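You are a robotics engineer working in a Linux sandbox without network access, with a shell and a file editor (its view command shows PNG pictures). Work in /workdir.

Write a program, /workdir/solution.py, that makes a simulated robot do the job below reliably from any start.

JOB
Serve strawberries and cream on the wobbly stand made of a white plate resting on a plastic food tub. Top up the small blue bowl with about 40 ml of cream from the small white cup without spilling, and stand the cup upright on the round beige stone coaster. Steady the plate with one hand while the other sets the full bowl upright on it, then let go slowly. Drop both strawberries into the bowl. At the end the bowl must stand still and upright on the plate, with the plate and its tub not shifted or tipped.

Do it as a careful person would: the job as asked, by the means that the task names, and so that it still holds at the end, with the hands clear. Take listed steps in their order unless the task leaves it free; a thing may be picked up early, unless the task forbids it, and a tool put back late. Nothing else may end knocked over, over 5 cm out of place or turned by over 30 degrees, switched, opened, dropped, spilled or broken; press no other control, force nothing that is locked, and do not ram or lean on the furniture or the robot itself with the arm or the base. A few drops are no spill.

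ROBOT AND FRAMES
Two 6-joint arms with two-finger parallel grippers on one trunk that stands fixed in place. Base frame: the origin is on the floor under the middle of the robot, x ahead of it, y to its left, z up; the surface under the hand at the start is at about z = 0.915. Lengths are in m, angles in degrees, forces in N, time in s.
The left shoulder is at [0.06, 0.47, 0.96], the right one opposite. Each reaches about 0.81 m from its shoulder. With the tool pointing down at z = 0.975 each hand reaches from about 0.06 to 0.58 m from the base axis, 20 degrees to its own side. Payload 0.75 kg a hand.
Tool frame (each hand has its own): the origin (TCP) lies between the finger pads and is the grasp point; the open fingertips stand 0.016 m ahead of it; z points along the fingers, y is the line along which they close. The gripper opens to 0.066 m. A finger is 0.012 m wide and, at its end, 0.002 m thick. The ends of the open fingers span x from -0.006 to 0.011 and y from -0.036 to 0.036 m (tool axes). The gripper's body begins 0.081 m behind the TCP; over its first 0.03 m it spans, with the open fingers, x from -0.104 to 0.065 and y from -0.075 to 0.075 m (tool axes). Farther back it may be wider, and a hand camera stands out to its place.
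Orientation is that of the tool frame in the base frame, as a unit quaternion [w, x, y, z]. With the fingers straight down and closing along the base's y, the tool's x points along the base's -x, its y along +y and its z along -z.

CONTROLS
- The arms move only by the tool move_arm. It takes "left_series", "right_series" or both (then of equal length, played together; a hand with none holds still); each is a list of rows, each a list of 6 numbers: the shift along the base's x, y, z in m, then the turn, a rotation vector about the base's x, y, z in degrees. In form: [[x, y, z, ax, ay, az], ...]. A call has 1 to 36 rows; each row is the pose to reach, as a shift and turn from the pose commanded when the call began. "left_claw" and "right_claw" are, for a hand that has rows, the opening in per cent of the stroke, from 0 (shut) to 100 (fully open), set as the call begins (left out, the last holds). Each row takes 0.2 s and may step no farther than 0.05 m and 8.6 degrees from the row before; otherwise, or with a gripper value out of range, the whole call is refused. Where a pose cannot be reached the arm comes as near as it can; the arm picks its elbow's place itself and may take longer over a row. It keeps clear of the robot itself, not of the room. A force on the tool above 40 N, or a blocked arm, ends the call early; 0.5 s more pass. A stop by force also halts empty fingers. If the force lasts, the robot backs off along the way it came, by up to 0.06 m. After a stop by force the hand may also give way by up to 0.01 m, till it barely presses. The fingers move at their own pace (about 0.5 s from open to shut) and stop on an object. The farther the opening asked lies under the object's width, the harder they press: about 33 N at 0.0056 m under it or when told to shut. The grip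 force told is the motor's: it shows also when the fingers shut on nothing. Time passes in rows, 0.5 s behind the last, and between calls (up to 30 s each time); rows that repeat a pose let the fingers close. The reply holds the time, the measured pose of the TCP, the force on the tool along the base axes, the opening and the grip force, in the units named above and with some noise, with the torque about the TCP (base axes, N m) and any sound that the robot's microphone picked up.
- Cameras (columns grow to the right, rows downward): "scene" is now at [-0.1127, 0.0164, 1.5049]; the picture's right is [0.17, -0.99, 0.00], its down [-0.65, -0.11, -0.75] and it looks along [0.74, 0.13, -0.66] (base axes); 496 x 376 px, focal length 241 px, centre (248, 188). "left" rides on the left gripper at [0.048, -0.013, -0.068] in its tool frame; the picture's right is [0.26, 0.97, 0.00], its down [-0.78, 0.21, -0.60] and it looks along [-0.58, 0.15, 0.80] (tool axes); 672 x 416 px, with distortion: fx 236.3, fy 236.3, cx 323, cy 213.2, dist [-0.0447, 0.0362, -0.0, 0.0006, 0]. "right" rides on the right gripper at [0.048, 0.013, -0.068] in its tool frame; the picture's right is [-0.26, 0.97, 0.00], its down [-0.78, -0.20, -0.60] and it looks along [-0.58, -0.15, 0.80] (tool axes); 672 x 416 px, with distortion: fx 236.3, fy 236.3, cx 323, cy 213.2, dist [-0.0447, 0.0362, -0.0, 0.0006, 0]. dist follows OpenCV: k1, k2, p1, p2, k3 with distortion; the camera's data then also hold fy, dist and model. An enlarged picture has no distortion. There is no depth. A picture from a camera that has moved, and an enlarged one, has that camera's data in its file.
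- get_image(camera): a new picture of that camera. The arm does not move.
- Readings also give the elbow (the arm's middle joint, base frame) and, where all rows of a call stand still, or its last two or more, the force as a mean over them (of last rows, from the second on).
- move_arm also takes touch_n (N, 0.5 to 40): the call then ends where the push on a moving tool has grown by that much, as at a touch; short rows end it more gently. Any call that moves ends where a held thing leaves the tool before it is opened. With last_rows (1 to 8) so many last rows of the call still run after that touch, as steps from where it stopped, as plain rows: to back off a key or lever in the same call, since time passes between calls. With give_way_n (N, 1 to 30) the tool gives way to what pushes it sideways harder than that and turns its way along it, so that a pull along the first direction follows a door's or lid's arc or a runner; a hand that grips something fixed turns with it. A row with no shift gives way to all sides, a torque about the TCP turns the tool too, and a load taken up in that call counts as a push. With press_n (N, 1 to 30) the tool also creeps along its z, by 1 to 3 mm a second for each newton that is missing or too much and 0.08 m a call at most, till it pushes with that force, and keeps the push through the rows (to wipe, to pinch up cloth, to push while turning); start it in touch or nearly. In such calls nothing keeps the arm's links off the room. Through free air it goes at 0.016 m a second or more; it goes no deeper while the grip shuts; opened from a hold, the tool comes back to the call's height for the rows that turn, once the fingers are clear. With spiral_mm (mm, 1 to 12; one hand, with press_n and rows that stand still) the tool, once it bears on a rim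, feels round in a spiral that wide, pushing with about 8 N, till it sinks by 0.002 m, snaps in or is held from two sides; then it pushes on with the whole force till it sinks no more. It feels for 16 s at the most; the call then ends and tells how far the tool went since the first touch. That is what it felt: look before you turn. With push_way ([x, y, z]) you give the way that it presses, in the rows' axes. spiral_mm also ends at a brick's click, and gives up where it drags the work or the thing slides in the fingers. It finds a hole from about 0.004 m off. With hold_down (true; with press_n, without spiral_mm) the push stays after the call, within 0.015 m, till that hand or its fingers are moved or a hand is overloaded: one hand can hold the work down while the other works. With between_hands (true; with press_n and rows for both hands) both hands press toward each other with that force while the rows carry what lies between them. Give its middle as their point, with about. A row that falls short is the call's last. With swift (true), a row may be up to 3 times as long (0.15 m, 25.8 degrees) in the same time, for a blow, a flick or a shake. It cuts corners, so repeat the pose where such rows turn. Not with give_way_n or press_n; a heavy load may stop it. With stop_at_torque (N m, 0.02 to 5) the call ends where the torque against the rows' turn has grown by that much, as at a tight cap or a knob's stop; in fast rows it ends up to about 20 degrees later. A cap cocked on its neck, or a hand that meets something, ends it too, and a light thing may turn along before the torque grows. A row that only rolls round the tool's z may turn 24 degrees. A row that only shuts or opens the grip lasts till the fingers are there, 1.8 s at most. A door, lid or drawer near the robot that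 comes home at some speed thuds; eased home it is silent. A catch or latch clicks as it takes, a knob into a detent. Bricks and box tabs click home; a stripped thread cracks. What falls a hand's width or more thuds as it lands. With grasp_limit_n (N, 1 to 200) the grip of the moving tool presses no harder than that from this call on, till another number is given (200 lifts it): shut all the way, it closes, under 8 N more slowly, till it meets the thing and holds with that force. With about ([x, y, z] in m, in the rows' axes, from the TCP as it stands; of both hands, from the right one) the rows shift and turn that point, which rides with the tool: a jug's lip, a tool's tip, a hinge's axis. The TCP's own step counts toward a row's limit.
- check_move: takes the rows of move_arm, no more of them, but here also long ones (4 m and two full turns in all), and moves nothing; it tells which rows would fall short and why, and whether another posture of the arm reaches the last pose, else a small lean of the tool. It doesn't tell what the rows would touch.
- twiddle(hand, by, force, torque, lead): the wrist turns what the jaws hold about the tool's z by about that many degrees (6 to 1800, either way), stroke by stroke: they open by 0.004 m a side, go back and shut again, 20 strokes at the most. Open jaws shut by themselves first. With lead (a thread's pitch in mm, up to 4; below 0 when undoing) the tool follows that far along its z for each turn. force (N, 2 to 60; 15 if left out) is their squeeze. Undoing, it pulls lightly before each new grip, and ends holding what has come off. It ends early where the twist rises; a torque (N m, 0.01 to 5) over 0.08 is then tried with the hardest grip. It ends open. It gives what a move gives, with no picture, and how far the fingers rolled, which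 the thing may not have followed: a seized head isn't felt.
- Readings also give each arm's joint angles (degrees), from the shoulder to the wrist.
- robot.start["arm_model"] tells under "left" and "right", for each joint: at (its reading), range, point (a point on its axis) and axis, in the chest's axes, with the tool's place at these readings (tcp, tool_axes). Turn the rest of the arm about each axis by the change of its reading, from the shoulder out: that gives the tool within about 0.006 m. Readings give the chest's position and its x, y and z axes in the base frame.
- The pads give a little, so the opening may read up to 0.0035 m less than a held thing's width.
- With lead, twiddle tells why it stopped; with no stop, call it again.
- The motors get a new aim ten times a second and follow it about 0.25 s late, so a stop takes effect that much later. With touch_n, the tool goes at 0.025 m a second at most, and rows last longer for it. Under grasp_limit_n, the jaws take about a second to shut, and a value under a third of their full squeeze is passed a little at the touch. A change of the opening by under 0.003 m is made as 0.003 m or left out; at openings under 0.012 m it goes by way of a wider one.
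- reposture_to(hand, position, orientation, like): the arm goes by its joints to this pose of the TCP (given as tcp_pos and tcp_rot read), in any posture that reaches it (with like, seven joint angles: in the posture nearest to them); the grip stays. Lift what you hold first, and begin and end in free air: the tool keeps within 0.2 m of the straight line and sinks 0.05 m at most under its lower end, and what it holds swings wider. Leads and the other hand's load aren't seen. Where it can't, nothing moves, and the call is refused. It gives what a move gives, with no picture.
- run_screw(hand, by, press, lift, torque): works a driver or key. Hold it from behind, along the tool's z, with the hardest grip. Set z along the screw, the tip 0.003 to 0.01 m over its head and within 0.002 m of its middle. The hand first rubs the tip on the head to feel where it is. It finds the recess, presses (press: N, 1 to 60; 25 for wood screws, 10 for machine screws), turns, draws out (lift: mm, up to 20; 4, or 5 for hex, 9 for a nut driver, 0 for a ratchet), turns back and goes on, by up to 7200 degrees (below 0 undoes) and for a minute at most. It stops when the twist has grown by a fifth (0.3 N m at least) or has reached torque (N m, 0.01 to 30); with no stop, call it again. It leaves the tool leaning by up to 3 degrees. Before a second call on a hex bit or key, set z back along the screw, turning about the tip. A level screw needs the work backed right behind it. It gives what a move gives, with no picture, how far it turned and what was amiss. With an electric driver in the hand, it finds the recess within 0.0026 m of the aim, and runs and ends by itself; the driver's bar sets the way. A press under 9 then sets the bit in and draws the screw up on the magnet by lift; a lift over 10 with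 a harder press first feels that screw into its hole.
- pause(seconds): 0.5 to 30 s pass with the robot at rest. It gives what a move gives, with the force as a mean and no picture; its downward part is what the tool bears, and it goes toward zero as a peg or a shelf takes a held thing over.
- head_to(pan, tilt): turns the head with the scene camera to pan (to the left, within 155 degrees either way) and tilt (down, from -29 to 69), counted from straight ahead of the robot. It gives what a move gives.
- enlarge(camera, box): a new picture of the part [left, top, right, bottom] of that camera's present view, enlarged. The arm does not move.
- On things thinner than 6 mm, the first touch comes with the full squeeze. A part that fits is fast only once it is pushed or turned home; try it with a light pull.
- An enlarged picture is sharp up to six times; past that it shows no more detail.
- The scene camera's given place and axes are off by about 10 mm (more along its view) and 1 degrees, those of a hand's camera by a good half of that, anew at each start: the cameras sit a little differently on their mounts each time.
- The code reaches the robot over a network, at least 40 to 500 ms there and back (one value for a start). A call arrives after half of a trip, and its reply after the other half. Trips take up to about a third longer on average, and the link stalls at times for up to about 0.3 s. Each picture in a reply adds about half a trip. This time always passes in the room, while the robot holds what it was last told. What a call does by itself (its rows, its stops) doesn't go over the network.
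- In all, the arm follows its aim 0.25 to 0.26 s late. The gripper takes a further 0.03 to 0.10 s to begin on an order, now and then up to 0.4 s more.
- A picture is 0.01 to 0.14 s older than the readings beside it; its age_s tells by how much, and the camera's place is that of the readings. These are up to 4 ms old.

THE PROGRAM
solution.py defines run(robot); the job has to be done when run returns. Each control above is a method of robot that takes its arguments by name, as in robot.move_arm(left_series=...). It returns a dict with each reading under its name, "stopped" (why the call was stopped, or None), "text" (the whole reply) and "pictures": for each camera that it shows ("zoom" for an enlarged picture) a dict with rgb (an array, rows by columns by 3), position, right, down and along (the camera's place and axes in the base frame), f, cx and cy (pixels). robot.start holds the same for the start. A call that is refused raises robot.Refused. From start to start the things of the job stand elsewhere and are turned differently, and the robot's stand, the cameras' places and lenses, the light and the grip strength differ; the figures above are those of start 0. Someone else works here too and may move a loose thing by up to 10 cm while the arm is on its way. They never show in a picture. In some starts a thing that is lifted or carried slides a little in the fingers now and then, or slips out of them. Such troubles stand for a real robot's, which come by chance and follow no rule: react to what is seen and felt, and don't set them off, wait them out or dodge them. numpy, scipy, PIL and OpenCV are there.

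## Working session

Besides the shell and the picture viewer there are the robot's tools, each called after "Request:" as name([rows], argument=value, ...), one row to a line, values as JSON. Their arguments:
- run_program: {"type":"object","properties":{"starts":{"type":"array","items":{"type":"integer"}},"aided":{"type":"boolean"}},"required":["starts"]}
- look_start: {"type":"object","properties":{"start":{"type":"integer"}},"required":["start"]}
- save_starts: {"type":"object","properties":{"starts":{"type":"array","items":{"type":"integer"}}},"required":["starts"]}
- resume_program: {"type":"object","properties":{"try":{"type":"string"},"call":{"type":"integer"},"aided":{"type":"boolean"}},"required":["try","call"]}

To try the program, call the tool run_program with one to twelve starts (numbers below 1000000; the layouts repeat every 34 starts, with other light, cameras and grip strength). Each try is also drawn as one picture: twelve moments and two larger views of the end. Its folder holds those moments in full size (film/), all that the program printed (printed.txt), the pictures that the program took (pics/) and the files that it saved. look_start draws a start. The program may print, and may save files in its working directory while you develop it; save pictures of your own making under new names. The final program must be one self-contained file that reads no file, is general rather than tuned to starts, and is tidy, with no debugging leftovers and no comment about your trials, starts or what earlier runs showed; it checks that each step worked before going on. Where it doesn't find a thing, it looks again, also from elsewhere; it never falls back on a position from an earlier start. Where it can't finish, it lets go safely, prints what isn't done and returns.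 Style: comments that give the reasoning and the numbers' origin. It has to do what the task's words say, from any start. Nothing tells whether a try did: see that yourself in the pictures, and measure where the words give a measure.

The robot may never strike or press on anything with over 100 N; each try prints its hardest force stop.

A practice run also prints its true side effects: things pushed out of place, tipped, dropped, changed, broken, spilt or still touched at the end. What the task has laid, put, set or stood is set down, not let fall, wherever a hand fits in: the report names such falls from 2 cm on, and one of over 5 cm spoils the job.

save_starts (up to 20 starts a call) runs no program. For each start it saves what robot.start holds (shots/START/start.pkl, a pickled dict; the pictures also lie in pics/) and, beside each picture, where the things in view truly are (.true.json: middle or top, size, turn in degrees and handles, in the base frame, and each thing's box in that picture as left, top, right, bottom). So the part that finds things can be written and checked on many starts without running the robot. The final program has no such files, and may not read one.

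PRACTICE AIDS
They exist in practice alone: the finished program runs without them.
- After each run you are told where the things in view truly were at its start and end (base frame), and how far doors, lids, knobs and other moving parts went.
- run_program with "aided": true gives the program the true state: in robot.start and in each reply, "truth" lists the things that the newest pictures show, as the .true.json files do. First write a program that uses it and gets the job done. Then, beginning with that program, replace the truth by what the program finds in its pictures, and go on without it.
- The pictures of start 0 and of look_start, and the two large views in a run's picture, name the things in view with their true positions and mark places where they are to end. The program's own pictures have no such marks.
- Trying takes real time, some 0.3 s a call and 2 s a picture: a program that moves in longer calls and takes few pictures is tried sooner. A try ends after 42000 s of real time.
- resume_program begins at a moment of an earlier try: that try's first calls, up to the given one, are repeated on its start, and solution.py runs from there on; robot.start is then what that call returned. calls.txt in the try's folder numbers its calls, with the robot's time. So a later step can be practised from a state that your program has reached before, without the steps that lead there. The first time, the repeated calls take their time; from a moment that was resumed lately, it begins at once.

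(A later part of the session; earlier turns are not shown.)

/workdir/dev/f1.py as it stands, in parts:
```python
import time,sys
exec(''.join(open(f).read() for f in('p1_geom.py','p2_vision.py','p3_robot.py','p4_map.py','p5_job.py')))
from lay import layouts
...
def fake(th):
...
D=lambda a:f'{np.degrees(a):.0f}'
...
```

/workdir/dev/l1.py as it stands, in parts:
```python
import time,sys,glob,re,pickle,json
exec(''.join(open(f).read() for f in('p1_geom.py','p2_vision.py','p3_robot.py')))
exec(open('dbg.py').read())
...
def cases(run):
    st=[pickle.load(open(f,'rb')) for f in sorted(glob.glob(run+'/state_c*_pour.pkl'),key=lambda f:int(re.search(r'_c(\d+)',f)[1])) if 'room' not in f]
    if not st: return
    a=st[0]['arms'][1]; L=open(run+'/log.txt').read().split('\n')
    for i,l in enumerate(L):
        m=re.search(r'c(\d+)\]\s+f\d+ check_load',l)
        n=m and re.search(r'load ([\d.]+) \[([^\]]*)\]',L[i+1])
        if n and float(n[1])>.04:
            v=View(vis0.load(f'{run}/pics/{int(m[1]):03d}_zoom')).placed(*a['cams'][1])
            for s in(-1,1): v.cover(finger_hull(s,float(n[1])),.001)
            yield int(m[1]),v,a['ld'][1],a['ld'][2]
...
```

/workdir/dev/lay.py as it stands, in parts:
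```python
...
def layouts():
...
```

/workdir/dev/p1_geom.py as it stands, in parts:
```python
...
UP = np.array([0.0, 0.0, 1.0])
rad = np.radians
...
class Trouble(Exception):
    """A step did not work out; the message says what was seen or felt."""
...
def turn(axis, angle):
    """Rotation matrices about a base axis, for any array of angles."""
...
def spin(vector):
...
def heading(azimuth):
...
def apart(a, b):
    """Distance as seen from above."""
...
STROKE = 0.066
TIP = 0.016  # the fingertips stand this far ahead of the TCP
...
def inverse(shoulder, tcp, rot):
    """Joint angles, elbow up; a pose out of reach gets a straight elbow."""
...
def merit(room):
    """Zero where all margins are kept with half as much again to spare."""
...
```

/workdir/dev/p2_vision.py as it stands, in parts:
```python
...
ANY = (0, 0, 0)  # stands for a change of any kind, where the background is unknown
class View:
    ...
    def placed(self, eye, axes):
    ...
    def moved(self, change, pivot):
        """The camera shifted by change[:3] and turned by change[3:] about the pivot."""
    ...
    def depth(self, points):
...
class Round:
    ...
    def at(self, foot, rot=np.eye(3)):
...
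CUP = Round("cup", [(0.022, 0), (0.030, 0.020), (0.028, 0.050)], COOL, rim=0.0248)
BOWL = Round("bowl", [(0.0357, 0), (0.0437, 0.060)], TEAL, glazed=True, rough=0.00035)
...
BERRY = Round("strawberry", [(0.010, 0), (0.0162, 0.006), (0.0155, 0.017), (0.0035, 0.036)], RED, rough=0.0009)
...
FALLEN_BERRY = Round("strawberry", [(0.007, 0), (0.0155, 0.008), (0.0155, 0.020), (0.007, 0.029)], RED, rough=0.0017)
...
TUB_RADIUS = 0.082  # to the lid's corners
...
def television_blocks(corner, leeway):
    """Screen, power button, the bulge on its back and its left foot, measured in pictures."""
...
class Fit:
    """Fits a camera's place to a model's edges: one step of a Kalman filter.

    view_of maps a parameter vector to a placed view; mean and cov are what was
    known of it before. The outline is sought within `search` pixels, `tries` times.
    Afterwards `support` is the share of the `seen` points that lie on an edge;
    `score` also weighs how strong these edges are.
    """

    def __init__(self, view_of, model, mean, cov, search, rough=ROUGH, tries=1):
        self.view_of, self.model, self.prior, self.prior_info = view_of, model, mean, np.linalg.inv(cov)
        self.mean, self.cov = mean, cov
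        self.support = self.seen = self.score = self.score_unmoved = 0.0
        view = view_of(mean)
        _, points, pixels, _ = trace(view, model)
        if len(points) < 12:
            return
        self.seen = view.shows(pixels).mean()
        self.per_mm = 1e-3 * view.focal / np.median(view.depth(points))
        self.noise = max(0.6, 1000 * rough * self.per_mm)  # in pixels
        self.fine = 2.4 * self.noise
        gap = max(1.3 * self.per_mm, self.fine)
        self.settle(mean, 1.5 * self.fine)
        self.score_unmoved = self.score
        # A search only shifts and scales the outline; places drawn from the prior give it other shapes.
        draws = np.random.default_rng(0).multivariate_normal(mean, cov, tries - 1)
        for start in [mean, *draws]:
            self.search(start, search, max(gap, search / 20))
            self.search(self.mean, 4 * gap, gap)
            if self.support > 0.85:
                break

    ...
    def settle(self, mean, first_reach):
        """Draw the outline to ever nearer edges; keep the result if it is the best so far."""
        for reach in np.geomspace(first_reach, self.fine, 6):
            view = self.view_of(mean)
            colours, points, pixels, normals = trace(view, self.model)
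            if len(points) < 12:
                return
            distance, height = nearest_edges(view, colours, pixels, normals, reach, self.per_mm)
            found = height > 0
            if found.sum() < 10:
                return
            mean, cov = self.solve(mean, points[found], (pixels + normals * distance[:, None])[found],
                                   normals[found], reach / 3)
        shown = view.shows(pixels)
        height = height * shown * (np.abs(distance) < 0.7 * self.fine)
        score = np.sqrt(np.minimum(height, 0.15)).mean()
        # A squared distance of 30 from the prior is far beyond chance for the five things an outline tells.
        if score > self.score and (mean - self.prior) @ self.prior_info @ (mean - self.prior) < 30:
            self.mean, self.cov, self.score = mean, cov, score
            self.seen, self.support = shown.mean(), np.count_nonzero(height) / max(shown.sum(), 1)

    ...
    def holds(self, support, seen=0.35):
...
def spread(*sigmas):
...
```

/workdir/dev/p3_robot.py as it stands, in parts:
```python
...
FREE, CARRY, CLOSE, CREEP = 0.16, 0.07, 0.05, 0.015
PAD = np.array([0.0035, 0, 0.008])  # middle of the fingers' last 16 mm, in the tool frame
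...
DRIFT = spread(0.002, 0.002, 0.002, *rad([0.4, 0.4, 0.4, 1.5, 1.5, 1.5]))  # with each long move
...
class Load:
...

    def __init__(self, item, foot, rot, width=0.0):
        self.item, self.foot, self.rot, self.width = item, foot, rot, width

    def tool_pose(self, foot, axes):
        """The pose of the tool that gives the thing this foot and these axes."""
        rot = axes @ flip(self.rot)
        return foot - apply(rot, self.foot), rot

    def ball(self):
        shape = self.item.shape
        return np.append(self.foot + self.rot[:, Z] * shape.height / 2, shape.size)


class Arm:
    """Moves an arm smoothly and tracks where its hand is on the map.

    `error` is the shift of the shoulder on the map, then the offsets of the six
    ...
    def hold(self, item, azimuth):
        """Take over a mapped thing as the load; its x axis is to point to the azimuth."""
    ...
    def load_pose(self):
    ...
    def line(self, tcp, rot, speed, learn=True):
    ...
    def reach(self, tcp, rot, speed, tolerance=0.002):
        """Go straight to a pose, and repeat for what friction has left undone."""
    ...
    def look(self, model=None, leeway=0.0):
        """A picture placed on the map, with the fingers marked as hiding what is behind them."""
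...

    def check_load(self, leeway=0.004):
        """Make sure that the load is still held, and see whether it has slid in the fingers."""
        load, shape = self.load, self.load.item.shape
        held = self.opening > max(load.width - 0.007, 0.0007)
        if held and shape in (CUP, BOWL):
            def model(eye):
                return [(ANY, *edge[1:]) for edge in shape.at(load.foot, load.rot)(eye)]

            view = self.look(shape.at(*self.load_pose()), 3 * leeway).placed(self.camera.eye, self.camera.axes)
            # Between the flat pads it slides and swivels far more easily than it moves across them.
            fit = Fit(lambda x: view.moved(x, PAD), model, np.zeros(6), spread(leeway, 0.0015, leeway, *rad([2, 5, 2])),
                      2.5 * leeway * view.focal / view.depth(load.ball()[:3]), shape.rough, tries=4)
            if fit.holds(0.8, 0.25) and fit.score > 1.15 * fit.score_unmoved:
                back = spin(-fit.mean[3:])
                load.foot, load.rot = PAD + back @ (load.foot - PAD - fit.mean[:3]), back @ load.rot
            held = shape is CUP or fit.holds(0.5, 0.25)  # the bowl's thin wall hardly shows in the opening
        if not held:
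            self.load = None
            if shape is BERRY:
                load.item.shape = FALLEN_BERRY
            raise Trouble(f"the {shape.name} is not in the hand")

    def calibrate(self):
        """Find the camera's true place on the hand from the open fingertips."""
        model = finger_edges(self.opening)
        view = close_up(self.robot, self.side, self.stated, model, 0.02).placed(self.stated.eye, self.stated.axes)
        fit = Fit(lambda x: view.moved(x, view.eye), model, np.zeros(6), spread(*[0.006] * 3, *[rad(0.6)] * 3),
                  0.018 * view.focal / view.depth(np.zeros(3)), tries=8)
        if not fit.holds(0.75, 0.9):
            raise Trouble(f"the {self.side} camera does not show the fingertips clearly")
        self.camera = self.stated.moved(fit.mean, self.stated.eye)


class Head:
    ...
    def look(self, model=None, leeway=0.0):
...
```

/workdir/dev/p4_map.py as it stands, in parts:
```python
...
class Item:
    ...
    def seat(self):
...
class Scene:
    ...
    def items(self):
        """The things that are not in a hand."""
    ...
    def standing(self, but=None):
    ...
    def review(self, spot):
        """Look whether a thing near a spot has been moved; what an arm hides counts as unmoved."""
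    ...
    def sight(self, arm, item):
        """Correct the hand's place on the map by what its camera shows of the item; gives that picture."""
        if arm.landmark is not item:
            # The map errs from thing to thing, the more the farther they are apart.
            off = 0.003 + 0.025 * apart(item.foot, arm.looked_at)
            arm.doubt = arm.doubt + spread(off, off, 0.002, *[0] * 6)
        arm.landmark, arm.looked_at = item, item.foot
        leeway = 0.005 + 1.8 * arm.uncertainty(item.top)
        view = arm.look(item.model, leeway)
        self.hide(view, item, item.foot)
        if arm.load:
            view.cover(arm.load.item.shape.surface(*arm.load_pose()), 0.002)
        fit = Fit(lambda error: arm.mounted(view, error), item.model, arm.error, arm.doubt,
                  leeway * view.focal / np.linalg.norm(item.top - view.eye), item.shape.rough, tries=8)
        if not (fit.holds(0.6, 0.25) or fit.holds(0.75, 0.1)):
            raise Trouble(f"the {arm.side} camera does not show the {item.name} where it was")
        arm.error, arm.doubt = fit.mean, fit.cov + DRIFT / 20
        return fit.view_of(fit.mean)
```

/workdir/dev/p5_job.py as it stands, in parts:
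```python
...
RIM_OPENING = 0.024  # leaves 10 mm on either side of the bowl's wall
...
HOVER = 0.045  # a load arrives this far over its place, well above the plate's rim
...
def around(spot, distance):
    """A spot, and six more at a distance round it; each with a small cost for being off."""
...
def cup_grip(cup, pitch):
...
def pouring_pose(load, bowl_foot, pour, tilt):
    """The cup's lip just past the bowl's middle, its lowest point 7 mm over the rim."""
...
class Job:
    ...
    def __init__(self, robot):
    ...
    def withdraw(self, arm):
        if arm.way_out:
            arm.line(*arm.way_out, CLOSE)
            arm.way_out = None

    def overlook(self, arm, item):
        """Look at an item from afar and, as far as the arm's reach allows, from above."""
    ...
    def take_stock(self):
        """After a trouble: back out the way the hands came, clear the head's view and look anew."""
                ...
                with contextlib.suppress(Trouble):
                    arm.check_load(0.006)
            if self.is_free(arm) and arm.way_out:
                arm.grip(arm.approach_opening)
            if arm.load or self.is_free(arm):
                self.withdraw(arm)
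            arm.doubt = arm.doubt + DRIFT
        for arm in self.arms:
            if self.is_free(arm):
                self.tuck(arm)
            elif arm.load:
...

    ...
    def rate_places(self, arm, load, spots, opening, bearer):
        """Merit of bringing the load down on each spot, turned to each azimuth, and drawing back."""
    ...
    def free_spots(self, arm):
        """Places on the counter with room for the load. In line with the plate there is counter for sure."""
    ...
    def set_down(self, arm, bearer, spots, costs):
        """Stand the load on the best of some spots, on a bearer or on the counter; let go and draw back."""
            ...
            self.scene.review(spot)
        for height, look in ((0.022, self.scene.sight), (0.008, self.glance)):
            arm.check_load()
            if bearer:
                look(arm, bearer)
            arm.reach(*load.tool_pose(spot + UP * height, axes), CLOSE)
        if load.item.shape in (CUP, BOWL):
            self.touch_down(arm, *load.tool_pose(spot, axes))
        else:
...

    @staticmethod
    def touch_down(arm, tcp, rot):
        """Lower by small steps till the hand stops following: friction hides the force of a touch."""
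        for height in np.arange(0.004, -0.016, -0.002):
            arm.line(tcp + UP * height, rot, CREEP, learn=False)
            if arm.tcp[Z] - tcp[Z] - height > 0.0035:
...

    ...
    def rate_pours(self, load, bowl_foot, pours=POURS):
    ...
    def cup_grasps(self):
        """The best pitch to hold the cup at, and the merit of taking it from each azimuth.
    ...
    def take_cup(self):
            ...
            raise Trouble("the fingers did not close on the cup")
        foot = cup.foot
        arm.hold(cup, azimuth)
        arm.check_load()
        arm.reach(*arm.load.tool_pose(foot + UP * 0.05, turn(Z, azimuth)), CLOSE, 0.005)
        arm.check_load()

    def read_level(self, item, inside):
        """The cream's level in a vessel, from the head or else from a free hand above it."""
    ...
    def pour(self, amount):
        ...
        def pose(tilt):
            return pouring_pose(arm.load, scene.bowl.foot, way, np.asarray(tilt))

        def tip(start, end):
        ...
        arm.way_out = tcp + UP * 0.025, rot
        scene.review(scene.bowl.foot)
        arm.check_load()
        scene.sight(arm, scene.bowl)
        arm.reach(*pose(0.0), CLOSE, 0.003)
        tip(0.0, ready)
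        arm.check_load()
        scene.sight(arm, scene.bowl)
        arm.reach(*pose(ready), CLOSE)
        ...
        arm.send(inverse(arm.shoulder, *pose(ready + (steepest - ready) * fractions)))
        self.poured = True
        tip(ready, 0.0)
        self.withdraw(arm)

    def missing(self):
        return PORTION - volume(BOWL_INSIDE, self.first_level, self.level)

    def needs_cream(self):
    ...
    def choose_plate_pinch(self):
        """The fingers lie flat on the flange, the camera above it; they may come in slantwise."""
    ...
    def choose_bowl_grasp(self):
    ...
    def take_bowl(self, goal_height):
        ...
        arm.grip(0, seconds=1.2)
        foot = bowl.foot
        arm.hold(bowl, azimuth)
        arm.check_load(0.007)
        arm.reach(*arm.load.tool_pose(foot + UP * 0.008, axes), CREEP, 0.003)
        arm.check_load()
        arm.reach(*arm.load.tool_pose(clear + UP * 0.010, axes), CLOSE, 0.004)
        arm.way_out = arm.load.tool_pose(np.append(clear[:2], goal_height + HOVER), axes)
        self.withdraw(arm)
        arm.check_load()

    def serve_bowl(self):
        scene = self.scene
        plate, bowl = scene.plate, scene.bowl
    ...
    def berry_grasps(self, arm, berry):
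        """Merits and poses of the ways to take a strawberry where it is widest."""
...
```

View /workdir/pics/a.png

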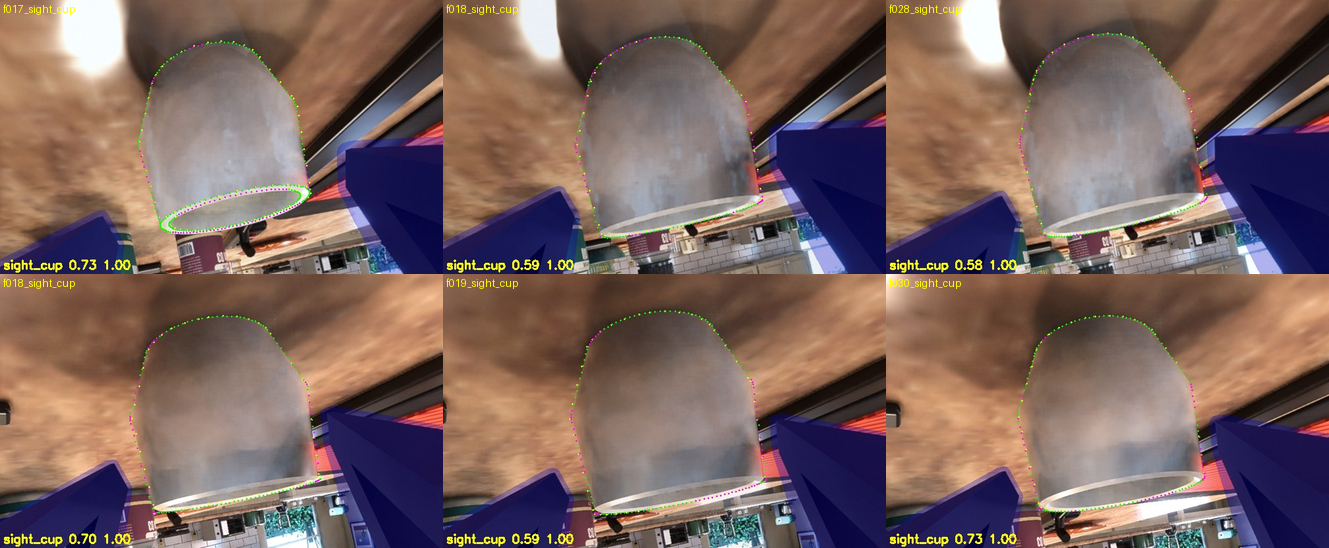

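```bash
cd /workdir && ls runs/017_start7/pics/*.json | wc -l; grep -c "enlarge\|get_image" runs/017_start7/calls.txt; ls runs/017_start7/pics/*.json | sed 's/.*\///; s/.json//' | tr '\n' ' ' | cut -c1-700; echo; head -56 runs/017_start7/calls.txt | awk '{printf "%s:%s ", $1, substr($4,1,4)}'
```

```text
70
67
000_left 000_right 000_scene 010_scene 011_zoom 012_zoom 013_zoom 014_zoom 015_zoom 016_zoom 017_zoom 018_zoom 019_zoom 020_zoom 021_zoom 022_zoom 024_zoom 025_zoom 026_zoom 027_zoom 031_zoom 032_zoom 033_zoom 037_zoom 038_zoom 039_zoom 041_zoom 044_zoom 048_zoom 051_zoom 056_zoom 057_zoom 058_zoom 062_zoom 063_zoom 064_zoom 068_zoom 070_zoom 071_zoom 072_zoom 073_zoom 074_zoom 075_zoom 078_zoom 079_zoom 080_zoom 084_zoom 085_zoom 086_zoom 093_zoom 094_zoom 095_zoom 096_zoom 097_zoom 098_zoom 099_zoom 100_zoom 101_zoom 102_zoom 104_zoom 105_zoom 106_zoom 107_zoom 108_zoom 109_zoom 111_zoom 112_zoom 113_zoom 114_zoom 115_zoom 

1:repo 2:move 3:move 4:repo 5:move 6:move 7:head 8:get_ 9:enla 10:enla 11:enla 12:enla 13:enla 14:enla 15:enla 16:enla 17:enla 18:enla 19:enla 20:enla 21:enla 22:enla 23:enla 24:enla 25:move 26:move 27:enla 28:enla 29:enla 30:move 31:move 32:enla 33:enla 34:enla 35:move 36:enla 37:move 38:enla 39:move 40:move 41:enla 42:move 43:move 44:enla 45:move 46:move 47:enla 48:enla 49:enla 50:move 51:move 52:enla 53:enla 54:enla 55:move 56:move 
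```

```bash
cd /workdir/dev && python3 - <<'EOF'
s=open('l1.py').read()
s=s.replace("""    a=st[0]['arms'][1];""","""    calls=[int(l.split()[0]) for l in open(run+'/calls.txt') if 'enlarge' in l or 'get_image' in l]
    pic=dict(zip(calls,[f[:-5] for f in sorted(glob.glob(run+'/pics/*.json'))[3:]]))
    a=st[0]['arms'][1];""").replace("f'{run}/pics/{int(m[1]):03d}_zoom'","pic[int(m[1])]")
open('l1.py','w').write(s)
EOF
python3 l1.py
```

```text
41 0.96 0.7 0.25 [-1.  -0.5  2.1] [-0.9  0.9  0.7] 0.1
44 0.82 0.7 0.2 [-14.9   0.3 -24.3] [ 0.1 -2.  -0.1] 1.8
48 0.66 0.9 0.2 [  6.7   4.1 -15.6] [-3.2  4.   0.9] 1.8
52 1.0 0.54 0.2 [-11.9  -0.1 -27.4] [  0.9 -18.8  -1.3] 0.6
54 0.97 0.63 0.22 [-11.6  -0.1 -27.7] [  1.  -19.6  -1.3] 0.1
66 0.74 0.75 0.19 [  3.6  -0.6 -10.3] [-0.2  5.1  0.4] 2.0
70 0.93 0.59 0.21 [-13.5  -0.5 -28.4] [ -0.8 -13.6   1.1] 0.6
72 0.9 0.66 0.23 [-13.5  -0.6 -28.3] [ -0.8 -13.6   1.1] 0.6
```

View /workdir/pics/a.png

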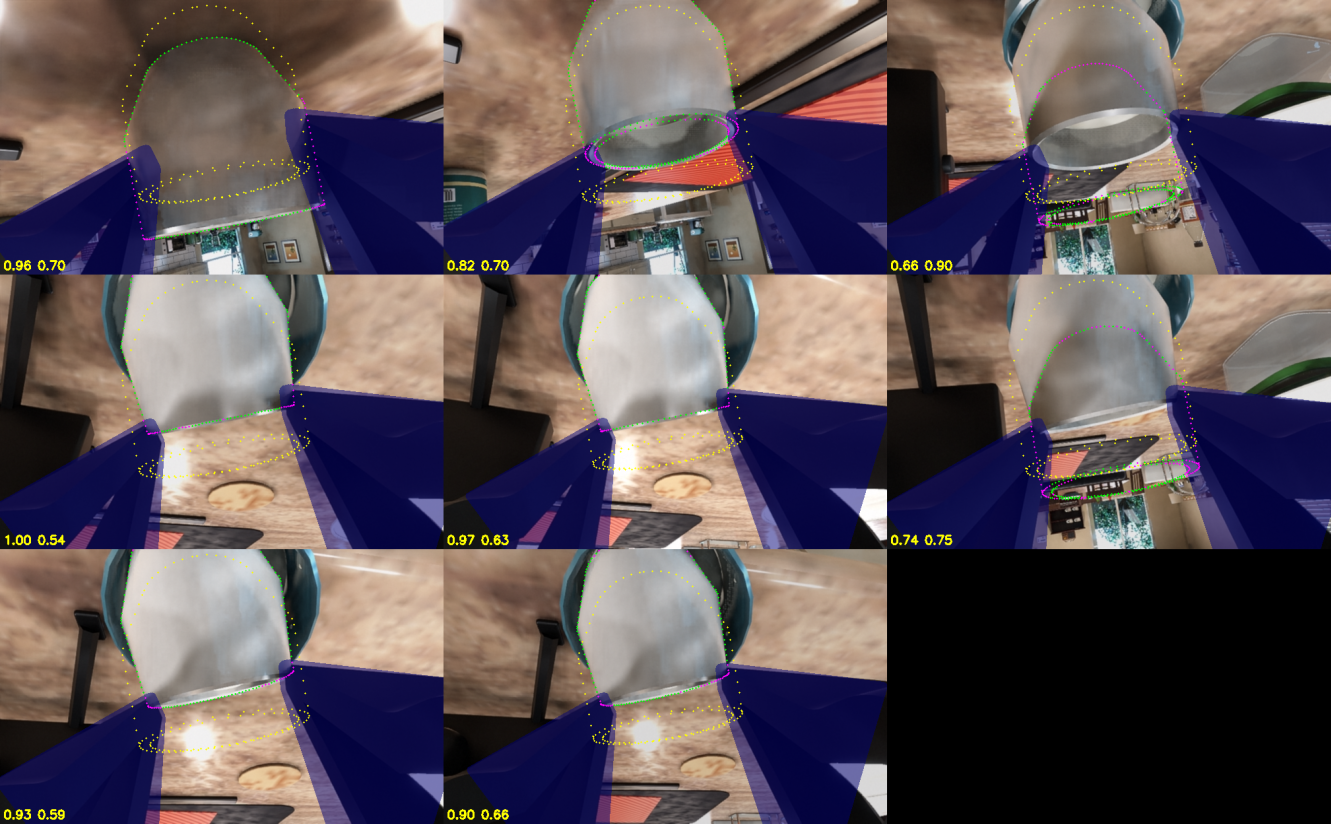

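```bash
cd /workdir/dev && cat > l2.py <<'EOF'
exec(open('l1.py').read().split("def wide")[0])
def fit_at(v,shape,foot,rot,slide,swivel,tries):
    model=lambda eye:[(ANY,*e[1:]) for e in shape.at(foot,rot)(eye)]
    return Fit(lambda x:v.moved(x,PAD),model,np.append(slide*rot[:,Z]*[1,0,1],[0,swivel,0]),spread(.004,.0015,.004,*rad([2,6,2])),.01*v.focal/v.depth(foot+rot[:,Z]*.025),shape.rough,tries)
def wide(v,shape,foot,rot):
    fs=[fit_at(v,shape,foot,rot,s,a,2) for s in (0,.01,.02,.03) for a in rad([0,-18,18])]
    fs.sort(key=lambda f:-f.support*(f.seen>.4)); return fs
P=lambda f:f'{f.support:.2f} {f.seen:.2f} {f.score:.2f} {f.mean[:3]*1000} {np.degrees(f.mean[4]):.0f}'
for run in sys.argv[1:]:
  for c,v,foot,rot in cases('../runs/'+run):
    t=time.time(); fs=wide(v,CUP,foot,rot); other=[f for f in fs if np.linalg.norm(f.mean[:3]-fs[0].mean[:3])>.006]
    print(run,c,P(fs[0]),'| next',P(other[0]),round(time.time()-t,1))
EOF
python3 l2.py 017_start7 017_start3 017_start12 017_start4 017_start13
```

```text
017_start7 41 0.99 0.69 0.26 [-1.  -0.3  1. ] -1 | next 0.66 0.80 0.15 [  2.5   1.4 -15.7] -12 1.6
017_start7 44 0.93 0.71 0.24 [-16.    0.2 -23.8] 0 | next 0.71 0.66 0.16 [ -6.4   0.2 -22.9] -16 2.0
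017_start7 48 0.84 0.71 0.22 [-16.1   0.2 -23.8] 0 | next 0.81 0.75 0.18 [  2.    0.2 -11.6] 2 2.1
017_start7 52 0.99 0.57 0.20 [-11.9  -0.  -27.9] -19 | next 0.65 0.77 0.13 [ 13.6  -2.1 -14.2] 24 1.8
017_start7 54 0.97 0.63 0.22 [-11.6  -0.1 -27.7] -20 | next 0.74 0.57 0.13 [-16.5   1.3   6.6] -7 1.7
017_start7 66 0.98 0.58 0.21 [-12.6   0.  -29.3] -16 | next 0.72 0.77 0.19 [  4.2   0.1 -11.2] 5 1.9
017_start7 70 0.97 0.59 0.22 [-13.4  -0.5 -28.4] -14 | next 0.68 0.57 0.13 [-14.8   0.6   3.9] -20 1.8
017_start7 72 0.90 0.66 0.23 [-13.5  -0.5 -28.3] -14 | next 0.70 0.62 0.14 [-15.2   0.3   1.7] -16 1.7
017_start3 45 1.00 0.67 0.24 [ 0.4  0.2 -0.8] -1 | next 0.70 0.83 0.16 [  2.6   2.5 -14.5] -7 1.5
017_start3 47 1.00 0.67 0.24 [ 0.4  0.1 -0.7] -1 | next 0.50 0.91 0.08 [  0.7   2.6 -20.5] -16 1.5
017_start3 54 0.99 0.68 0.24 [ 0.3  0.2 -0.9] -2 | next 0.72 0.85 0.18 [  3.4   2.6 -16.7] -10 1.4
017_start3 58 1.00 0.67 0.25 [ 0.3  0.1 -0.6] -1 | next 0.78 0.77 0.18 [  1.7   0.6 -10.2] -10 1.7
017_start3 69 0.94 0.69 0.23 [ 0.2  0.4 -2.1] -4 | next 0.60 0.55 0.07 [-20.7   4.5 -10.4] -17 1.6
017_start3 72 0.95 0.67 0.22 [ 0.4  0.2 -0.9] -0 | next 0.70 0.86 0.18 [  4.1   2.3 -18.3] -12 1.7
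017_start12 48 0.99 0.69 0.26 [ 0.2  0.4 -1.4] -3 | next 0.57 0.76 0.09 [-33.7  -3.5 -12.7] -6 1.5
017_start12 51 1.00 0.68 0.24 [ 0.2  0.4 -1.2] -2 | next 0.57 0.65 0.12 [2.  3.2 7.8] 27 1.5
017_start12 57 0.99 0.69 0.25 [ 0.2  0.5 -1.2] -1 | next 0.80 0.82 0.18 [  2.8   0.8 -14.1] -13 1.5
017_start12 61 0.99 0.69 0.25 [ 0.2  0.4 -0.9] -2 | next 0.60 0.61 0.12 [ 2.6 -2.7  7.8] 26 1.6
017_start12 72 0.96 0.69 0.23 [ 0.2  0.5 -1.3] -3 | next 0.72 0.82 0.16 [  1.8   2.7 -11.7] -13 1.8
017_start12 75 0.99 0.69 0.24 [ 0.1  0.5 -1.3] -3 | next 0.67 0.60 0.13 [ 1.9 -2.3  7.4] 26 1.7
017_start4 48 0.98 0.73 0.26 [ 0.6  1.  -2.3] -3 | next 0.81 0.87 0.13 [ -7.3   6.5 -16.6] -20 1.7
017_start4 50 0.95 0.72 0.25 [ 0.6  1.  -2.3] -2 | next 0.69 0.68 0.15 [0.6 1.7 4.2] 22 1.6
017_start4 55 0.99 0.72 0.27 [ 0.5  1.  -2.2] -1 | next 0.70 0.69 0.15 [0.4 2.4 4.5] 20 1.5
017_start4 59 0.94 0.75 0.27 [ 0.5  1.1 -2.5] -4 | next 0.74 0.81 0.17 [  1.4   1.3 -11.3] -4 1.5
017_start4 71 0.95 0.72 0.23 [ 0.6  1.1 -2.4] -3 | next 0.65 0.64 0.09 [-28.8   5.9 -26. ] -17 1.5
017_start4 77 0.93 0.73 0.25 [ 0.5  1.  -2.4] -3 | next 0.77 0.85 0.18 [  2.9   1.6 -16.6] -8 1.6
017_start13 46 0.99 0.66 0.24 [-0.9 -0.2 -0.3] -1 | next 0.66 0.79 0.11 [ -4.4   1.6 -15.9] 2 1.7
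017_start13 49 0.99 0.67 0.23 [-1.  -0.4  0.4] -2 | next 0.50 0.85 0.08 [  2.7   1.7 -22.1] -17 1.6
017_start13 53 1.00 0.67 0.25 [-0.9 -0.4  0. ] -1 | next 0.67 0.52 0.08 [-16.6  -4.2 -27.6] -20 1.9
017_start13 57 0.98 0.68 0.24 [-1.  -0.4 -0. ] -1 | next 0.56 0.84 0.15 [  4.7   1.4 -19.2] -12 1.7
017_start13 69 1.00 0.67 0.21 [-0.9 -0.3  0.2] -0 | next 0.66 0.79 0.15 [-1.5  3.9 -6.7] -18 1.7
017_start13 74 1.00 0.67 0.24 [-1.  -0.3  0.1] -0 | next 0.51 0.66 0.08 [-26.3   6.6 -25.5] -20 1.8
```

```bash
cd /workdir/dev && mkdir -p old/c13 && cp p[1-5]_*.py wrap.py old/c13/ && python3 - <<'EOF'
def sub(path, old, new, count=1):
    s=open(path).read(); assert s.count(old)>=1,(path,old); 
    if count==1: assert s.count(old)==1,(path,old,s.count(old))
    open(path,'w').write(s.replace(old,new))
p='p3_robot.py'
sub(p,'''    def __init__(self, item, foot, rot, width=0.0):
        self.item, self.foot, self.rot, self.width = item, foot, rot, width
''','''    def __init__(self, item, foot, rot, width=0.0):
        self.item, self.foot, self.rot, self.width = item, foot, rot, width
        self.origin = item.foot  # where it can be put back
        self.first_depth, self.first_axis = self.depth, rot[:, Z]
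        self.doubt = 0.0  # how far it may have slid down unseen

    @property
    def depth(self):
        """How far under its rim the fingers' middle reaches, and so how far it can slide."""
        return self.item.shape.height - (PAD - self.foot) @ self.rot[:, Z]

    @property
    def firm(self):
        """Whether it sits as it was taken, within twice what a grasp errs by."""
        return self.first_depth - self.depth + self.doubt < 0.007 and self.first_axis @ self.rot[:, Z] > np.cos(rad(10))
''')
s=open(p).read()
a=s.index('    def check_load(self'); b=s.index('    def calibrate(self)')
s=s[:a]+'''    def fit_load(self, view, slide, swivel):
        """Fit the load's outline, taking it to have slid and swivelled by about this much."""
        load, shape = self.load, self.load.item.shape

        def model(eye):
            return [(ANY, *edge[1:]) for edge in shape.at(load.foot, load.rot)(eye)]

        # Between the flat pads it slides and swivels far more easily than it moves across them.
        return Fit(lambda x: view.moved(x, PAD), model, np.append(slide * load.rot[:, Z] * [1, 0, 1], [0, swivel, 0]),
                   spread(0.004, 0.0015, 0.004, *rad([2, 6, 2])), 0.01 * view.focal / view.depth(load.ball()[:3]),
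                   shape.rough, tries=3)

    def track_load(self):
        """See how a vessel sits in the fingers; where it does not show as before, try all ways to slide."""
        load = self.load
        view = self.look(load.item.shape.at(*self.load_pose()), 0.03).placed(self.camera.eye, self.camera.axes)
        fit = self.fit_load(view, 0, 0)
        if not fit.holds(0.88, 0.25) or fit.surprise > 5:
            others = [self.fit_load(view, slide, swivel) for slide in np.arange(0, load.depth + TIP / 2, 0.01)
                      for swivel in rad([-30, -15, 0, 15, 30])]
            fit = max(fit, *others, key=lambda fit: fit.support * fit.score)
        if not fit.holds(0.75, 0.25):
            load.doubt = max(load.depth, 0) + TIP / 2
            return
        load.doubt = 0.0
        if fit.prior.any() or fit.score > 1.15 * fit.score_unmoved:
            back = spin(-fit.mean[3:])
            load.foot, load.rot = PAD + back @ (load.foot - PAD - fit.mean[:3]), back @ load.rot

    def check_load(self, firm=False):
        """Make sure that the load is still held and, if asked for, that it has not slid far."""
        item = self.load.item
        if self.opening < max(self.load.width - 0.007, 0.0007):
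            self.load = None
            if item.shape is BERRY:
                item.shape = FALLEN_BERRY
            raise Trouble(f"the {item.name} is not in the hand")
        if item.shape in (CUP, BOWL):
            self.track_load()
        if firm and not self.load.firm:
            raise Trouble(f"the {item.name} has slid in the fingers")

'''+s[b:]
open(p,'w').write(s)

p='p2_vision.py'
sub(p,'''        # A squared distance of 30 from the prior is far beyond chance for the five things an outline tells.
        if score > self.score and (mean - self.prior) @ self.prior_info @ (mean - self.prior) < 30:
            self.mean, self.cov, self.score = mean, cov, score
''','''        surprise = (mean - self.prior) @ self.prior_info @ (mean - self.prior)
        if score > self.score and surprise < 30:  # far beyond chance for the five things that an outline tells
            self.mean, self.cov, self.score, self.surprise = mean, cov, score, surprise
''')
sub(p,'self.support = self.seen = self.score = self.score_unmoved = 0.0','self.support = self.seen = self.score = self.score_unmoved = self.surprise = 0.0')
sub(p,'''    `score` also weighs how strong these edges are.
''','''    `score` also weighs how strong these edges are; `surprise` is the squared
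    distance from the prior, in standard deviations.
''')

p='p4_map.py'
sub(p,'''        if not (fit.holds(0.6, 0.25) or fit.holds(0.75, 0.1)):
''','''        # Glossy sides mirror the counter and show no edge. The less is seen, the more of it must agree.
        if not fit.holds(np.interp(fit.seen, [0.1, 0.25, 0.6, 1], [0.75, 0.6, 0.6, 0.5]), 0.1):
''')

p='p5_job.py'
sub(p,'''                    arm.check_load(0.006)
''','''                    arm.check_load()
''')
sub(p,'''                self.withdraw(arm)
            arm.doubt = arm.doubt + DRIFT
''','''                self.withdraw(arm)
            if arm.load and not arm.load.firm:
                self.put_aside(arm)
            arm.doubt = arm.doubt + DRIFT
''')
sub(p,'''        for height, look in ((0.022, self.scene.sight), (0.008, self.glance)):
            arm.check_load()
            if bearer:
                look(arm, bearer)
            arm.reach(*load.tool_pose(spot + UP * height, axes), CLOSE)
''','''        for height, look in ((0.022, self.scene.sight), (0.008, self.glance)):
            arm.check_load()
            if bearer:
                look(arm, bearer)
            arm.reach(*load.tool_pose(spot + UP * (height + load.doubt), axes), CLOSE)
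''')
sub(p,'''    @staticmethod
    def touch_down(arm, tcp, rot):
        """Lower by small steps till the hand stops following: friction hides the force of a touch."""
        for height in np.arange(0.004, -0.016, -0.002):
''','''    def put_aside(self, arm):
        """Stand the load where it came from, or on a free spot that is nearer."""
        spots = np.vstack([arm.load.origin, self.free_spots(arm)])
        self.set_down(arm, None, spots, 15 * apart(spots, arm.load_pose()[0]))

    @staticmethod
    def touch_down(arm, tcp, rot):
        """Lower by small steps till the hand stops following: friction hides the force of a touch."""
        for height in np.arange(0.004 + arm.load.doubt, -0.016, -0.002):
''')
sub(p,'''        foot = cup.foot
        arm.hold(cup, azimuth)
        arm.check_load()
        arm.reach(*arm.load.tool_pose(foot + UP * 0.05, turn(Z, azimuth)), CLOSE, 0.005)
        arm.check_load()
''','''        arm.hold(cup, azimuth)
        arm.check_load()
        arm.way_out = arm.load.tool_pose(arm.load.origin + UP * HOVER, turn(Z, azimuth))
        self.withdraw(arm)
        arm.check_load(firm=True)
''')
sub(p,'''        scene.review(scene.bowl.foot)
        arm.check_load()
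        scene.sight(arm, scene.bowl)
        arm.reach(*pose(0.0), CLOSE, 0.003)
        tip(0.0, ready)
        arm.check_load()
''','''        scene.review(scene.bowl.foot)
        arm.check_load(firm=True)
        scene.sight(arm, scene.bowl)
        arm.reach(*pose(0.0), CLOSE, 0.003)
        tip(0.0, ready)
        arm.check_load(firm=True)
''')
sub(p,'''        self.poured = True
        tip(ready, 0.0)
        self.withdraw(arm)
''','''        self.poured = True
        arm.check_load()
        arm.reach(*pose(ready), CLOSE, 0.005)
        tip(ready, 0.0)
        arm.way_out = arm.tcp + UP * 0.025, arm.rot
        self.withdraw(arm)
''')
sub(p,'''        foot = bowl.foot
        arm.hold(bowl, azimuth)
        arm.check_load(0.007)
        arm.reach(*arm.load.tool_pose(foot + UP * 0.008, axes), CREEP, 0.003)
        arm.check_load()
        arm.reach(*arm.load.tool_pose(clear + UP * 0.010, axes), CLOSE, 0.004)
        arm.way_out = arm.load.tool_pose(np.append(clear[:2], goal_height + HOVER), axes)
        self.withdraw(arm)
        arm.check_load()
''','''        arm.hold(bowl, azimuth)
        arm.check_load()
        foot, arm.load.origin = arm.load.origin, clear
        arm.way_out = arm.load.tool_pose(clear + UP * 0.010, axes)
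        arm.reach(*arm.load.tool_pose(foot + UP * 0.008, axes), CREEP, 0.003)
        arm.check_load(firm=True)
        arm.reach(*arm.load.tool_pose(clear + UP * 0.010, axes), CLOSE, 0.004)
        arm.way_out = arm.load.tool_pose(np.append(clear[:2], goal_height + HOVER), axes)
        self.withdraw(arm)
        arm.check_load(firm=True)
''')
sub(p,'''                self.withdraw(arm)
                spots = self.free_spots(arm)
                self.set_down(arm, None, spots, apart(spots, arm.tcp))
''','''                self.withdraw(arm)
                self.put_aside(arm)
''')
EOF
grep -n "way_out" p5_job.py | wc -l
```

```text
17
```

```bash
cd /workdir/dev && python3 - <<'EOF'
def sub(path, old, new):
    s=open(path).read(); assert s.count(old)==1,(path,old,s.count(old))
    open(path,'w').write(s.replace(old,new))
p='p3_robot.py'
sub(p,'''    @property
    def firm(self):
        """Whether it sits as it was taken, within twice what a grasp errs by."""
        return self.first_depth - self.depth + self.doubt < 0.007 and self.first_axis @ self.rot[:, Z] > np.cos(rad(10))
''','''    @property
    def slid(self):
        return max(self.first_depth - self.depth, 0) + self.doubt

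    @property
    def firm(self):
        """Whether it sits as it was taken, within twice what a grasp errs by."""
        return self.slid < 0.007 and self.first_axis @ self.rot[:, Z] > np.cos(rad(10))
''')
p='p5_job.py'
sub(p,'''        if arm.way_out:
            arm.line(*arm.way_out, CLOSE)
            arm.way_out = None
''','''        if arm.way_out:
            tcp, rot = arm.way_out
            arm.line(tcp + UP * (arm.load.slid if arm.load else 0), rot, CLOSE)
            arm.way_out = None
''')
sub(p,'''        arm.way_out = arm.tcp + UP * 0.025, arm.rot
        self.withdraw(arm)
''','''        self.withdraw(arm)
''')
sub(p,'pouring_pose(arm.load, scene.bowl.foot, way, np.asarray(tilt))','pouring_pose(arm.load, scene.bowl.foot + UP * arm.load.doubt, way, np.asarray(tilt))')
EOF
cat > f4.py <<'EOF'
# feasibility after a thing was moved by up to 10 cm
exec(open('f1.py').read().split("if __name__")[0])
rng=np.random.default_rng(int(sys.argv[2])); L=list(layouts().items()); what=sys.argv[1]
def free(sc,it,f):
    for o in sc.standing(it):
        r=TUB_RADIUS if o is sc.plate and it is sc.coaster else o.shape.radius
        if apart(o.foot,f)<r+it.shape.radius+.005: return False
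    return all(b(f[None]+UP*.03,np.array([it.shape.radius]))[0]>0.1 for b in television_blocks(sc.television,0)) and f[0]>.26
n=0
while n<int(sys.argv[3]):
    s,th=L[rng.integers(len(L))]; j=fake(th); R,Lf=j.right,j.left; j.to_keep=13e-6; j.first_level=j.level=.027; sc=j.scene
    it=getattr(sc,what) if what!='berry' else sc.berries[rng.integers(2)]; f=it.foot+heading(rng.uniform(0,7))*rng.uniform(.04,.1)
    if not free(sc,it,f): continue
    it.foot=f; n+=1; o=f'{s:2d} P{sc.plate.foot[:2]*1000} rel{(f-sc.plate.foot)[:2]*1000}'
    if what in('cup','coaster','bowl'):
        p,m=j.cup_grasps(); ld=cup_grip(sc.cup,p); spots,costs=around(sc.coaster.top,.011)
        o+=f' pitch {D(p)} take {m.max():.1f} pour {j.rate_pours(ld,sc.bowl.foot).max():.1f} put {(j.rate_places(R,ld,spots,STROKE,sc.coaster)-costs[:,None]).max():.1f}'
        sc.cup.foot=sc.coaster.top
    if what in('bowl','coaster'):
        j.level=.036; j.pick=lambda m,j=j:(setattr(j,'m',m.max()),np.unravel_index(m.argmax(),m.shape))[1]
        tcp,rot=j.choose_plate_pinch(); Lf.read=inverse(Lf.shoulder,tcp,rot); az,ld=j.choose_bowl_grasp(); o+=f' bowl {j.m:.1f} put {j.rate_places(R,ld,sc.plate.seat[None],RIM_OPENING,sc.plate).max():.1f}'
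    if what=='berry': o+=f' L {j.berry_grasps(Lf,it)[0].max():.1f} R {j.berry_grasps(R,it)[0].max():.1f}'
    print(o,flush=True)
EOF
python3 -c "
exec(open('p1_geom.py').read()); print(merit(np.array([.1])),merit(np.array([.35])),merit(np.array([.6])))"; (python3 f4.py cup 0 24 > /tmp/a.txt & python3 f4.py bowl 1 16 > /tmp/b.txt; wait); cat /tmp/a.txt; echo; cat /tmp/b.txt
```

```text
-7.080000000000001 -3.7425 -1.5300000000000002
22 P[510. -90.] rel[ 191.2 -235.7] pitch 46 take -0.1 pour -0.1 put -0.0
23 P[410. -90.] rel[ 120.4 -370.8] pitch 36 take -4.2 pour -0.6 put -1.9
33 P[410. -40.] rel[ 122.3 -392.2] pitch 39 take -18.8 pour -0.1 put -2.2
 9 P[510. -90.] rel[ 181.4 -248.2] pitch 46 take -0.1 pour -0.0 put -0.0
30 P[410.  10.] rel[ 230.5 -322.5] pitch 36 take -12.0 pour -1.2 put -0.4
31 P[410.  10.] rel[ 240.4 -248.3] pitch 36 take -0.9 pour -0.2 put -0.4
 6 P[ 510. -190.] rel[  61.1 -173.5] pitch 62 take -0.8 pour -0.1 put -0.2
 0 P[410.  10.] rel[ 173.1 -323.7] pitch 36 take -2.2 pour -2.6 put -0.4
28 P[510. -90.] rel[ 247.8 -185.5] pitch 39 take -0.8 pour -0.1 put -0.1
12 P[410.  10.] rel[ 185.8 -340.7] pitch 36 take -8.0 pour -0.2 put -1.3
31 P[410.  10.] rel[ 126.1 -211.4] pitch 62 take -0.5 pour -0.7 put -0.8
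25 P[410. -90.] rel[ 210.7 -410.5] pitch 36 take -21.9 pour -0.1 put -1.9
12 P[410.  10.] rel[  88.8 -285.9] pitch 46 take -2.2 pour -0.4 put -0.1
10 P[460. -40.] rel[ 269.5 -261.5] pitch 36 take -2.3 pour -0.1 put -0.5
23 P[410. -90.] rel[ 110.3 -237.3] pitch 62 take -17.9 pour -5.7 put -0.0
18 P[410. -90.] rel[ 119.7 -244.5] pitch 50 take -0.4 pour -0.3 put -0.0
32 P[410.  10.] rel[ 233.8 -248.1] pitch 39 take -0.7 pour -0.1 put -0.1
29 P[410.  10.] rel[ 215.2 -273. ] pitch 42 take -1.8 pour -0.3 put -0.8
 5 P[510. -90.] rel[ 206.1 -260.9] pitch 46 take -0.3 pour -11.2 put -0.4
18 P[410. -90.] rel[ 173.2 -244.3] pitch 46 take -0.1 pour -0.2 put -0.0
23 P[410. -90.] rel[ 119.4 -270.4] pitch 62 take -3.4 pour -5.7 put -0.0
16 P[410.  10.] rel[ 236.  -217.4] pitch 39 take -0.4 pour -0.0 put -0.1
22 P[510. -90.] rel[ 167.5 -218.8] pitch 50 take -0.2 pour -0.1 put -0.8
 2 P[410. -40.] rel[ 138.9 -406.9] pitch 39 take -27.3 pour -0.1 put -1.8

15 P[410.  10.] rel[ -53.6 -194.4] pitch 42 take -0.2 pour -0.0 put -0.1 bowl -0.0 put -0.0
31 P[410.  10.] rel[  -7.  -246.3] pitch 39 take -0.2 pour -1.6 put -0.7 bowl -0.1 put -0.0
31 P[410.  10.] rel[-112.5 -251. ] pitch 50 take -0.2 pour -0.0 put -0.0 bowl -0.0 put -0.0
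28 P[510. -90.] rel[ -46.  -252.3] pitch 42 take -0.1 pour -1.1 put -0.0 bowl -0.0 put -0.0
 4 P[510. -90.] rel[  26.9 -150.2] pitch 46 take -0.5 pour -1.3 put -1.7 bowl -0.0 put -0.0
15 P[410.  10.] rel[ -90.9 -156.9] pitch 42 take -0.2 pour -0.0 put -0.1 bowl -0.0 put -0.0
 0 P[410.  10.] rel[   3.6 -172.1] pitch 42 take -0.2 pour -0.3 put -0.5 bowl -0.0 put -0.0
28 P[510. -90.] rel[  -6.4 -158.3] pitch 46 take -0.1 pour -0.4 put -0.1 bowl -0.0 put -0.0
 3 P[410.  10.] rel[ -31.2 -200.1] pitch 42 take -0.2 pour -0.2 put -0.1 bowl -0.0 put -0.0
14 P[410. -40.] rel[  58.3 -181.9] pitch 55 take -0.5 pour -6.5 put -0.4 bowl -0.0 put -0.0
16 P[410.  10.] rel[ -57.1 -187.5] pitch 50 take -0.2 pour -0.1 put -0.0 bowl -0.0 put -0.0
28 P[510. -90.] rel[ -19.  -192.4] pitch 42 take -0.1 pour -0.3 put -0.0 bowl -0.0 put -0.0
33 P[410. -40.] rel[ -40.6 -143.2] pitch 36 take -2.3 pour -0.1 put -0.6 bowl -0.0 put -0.0
15 P[410.  10.] rel[ -27.1 -235.4] pitch 39 take -0.2 pour -0.8 put -0.1 bowl -0.0 put -0.0
19 P[410.  10.] rel[-118.3 -179.9] pitch 39 take -0.2 pour -0.1 put -0.1 bowl -0.0 put -0.0
 3 P[410.  10.] rel[  50.8 -202. ] pitch 62 take -3.9 pour -24.1 put -0.1 bowl -0.0 put -0.0
```

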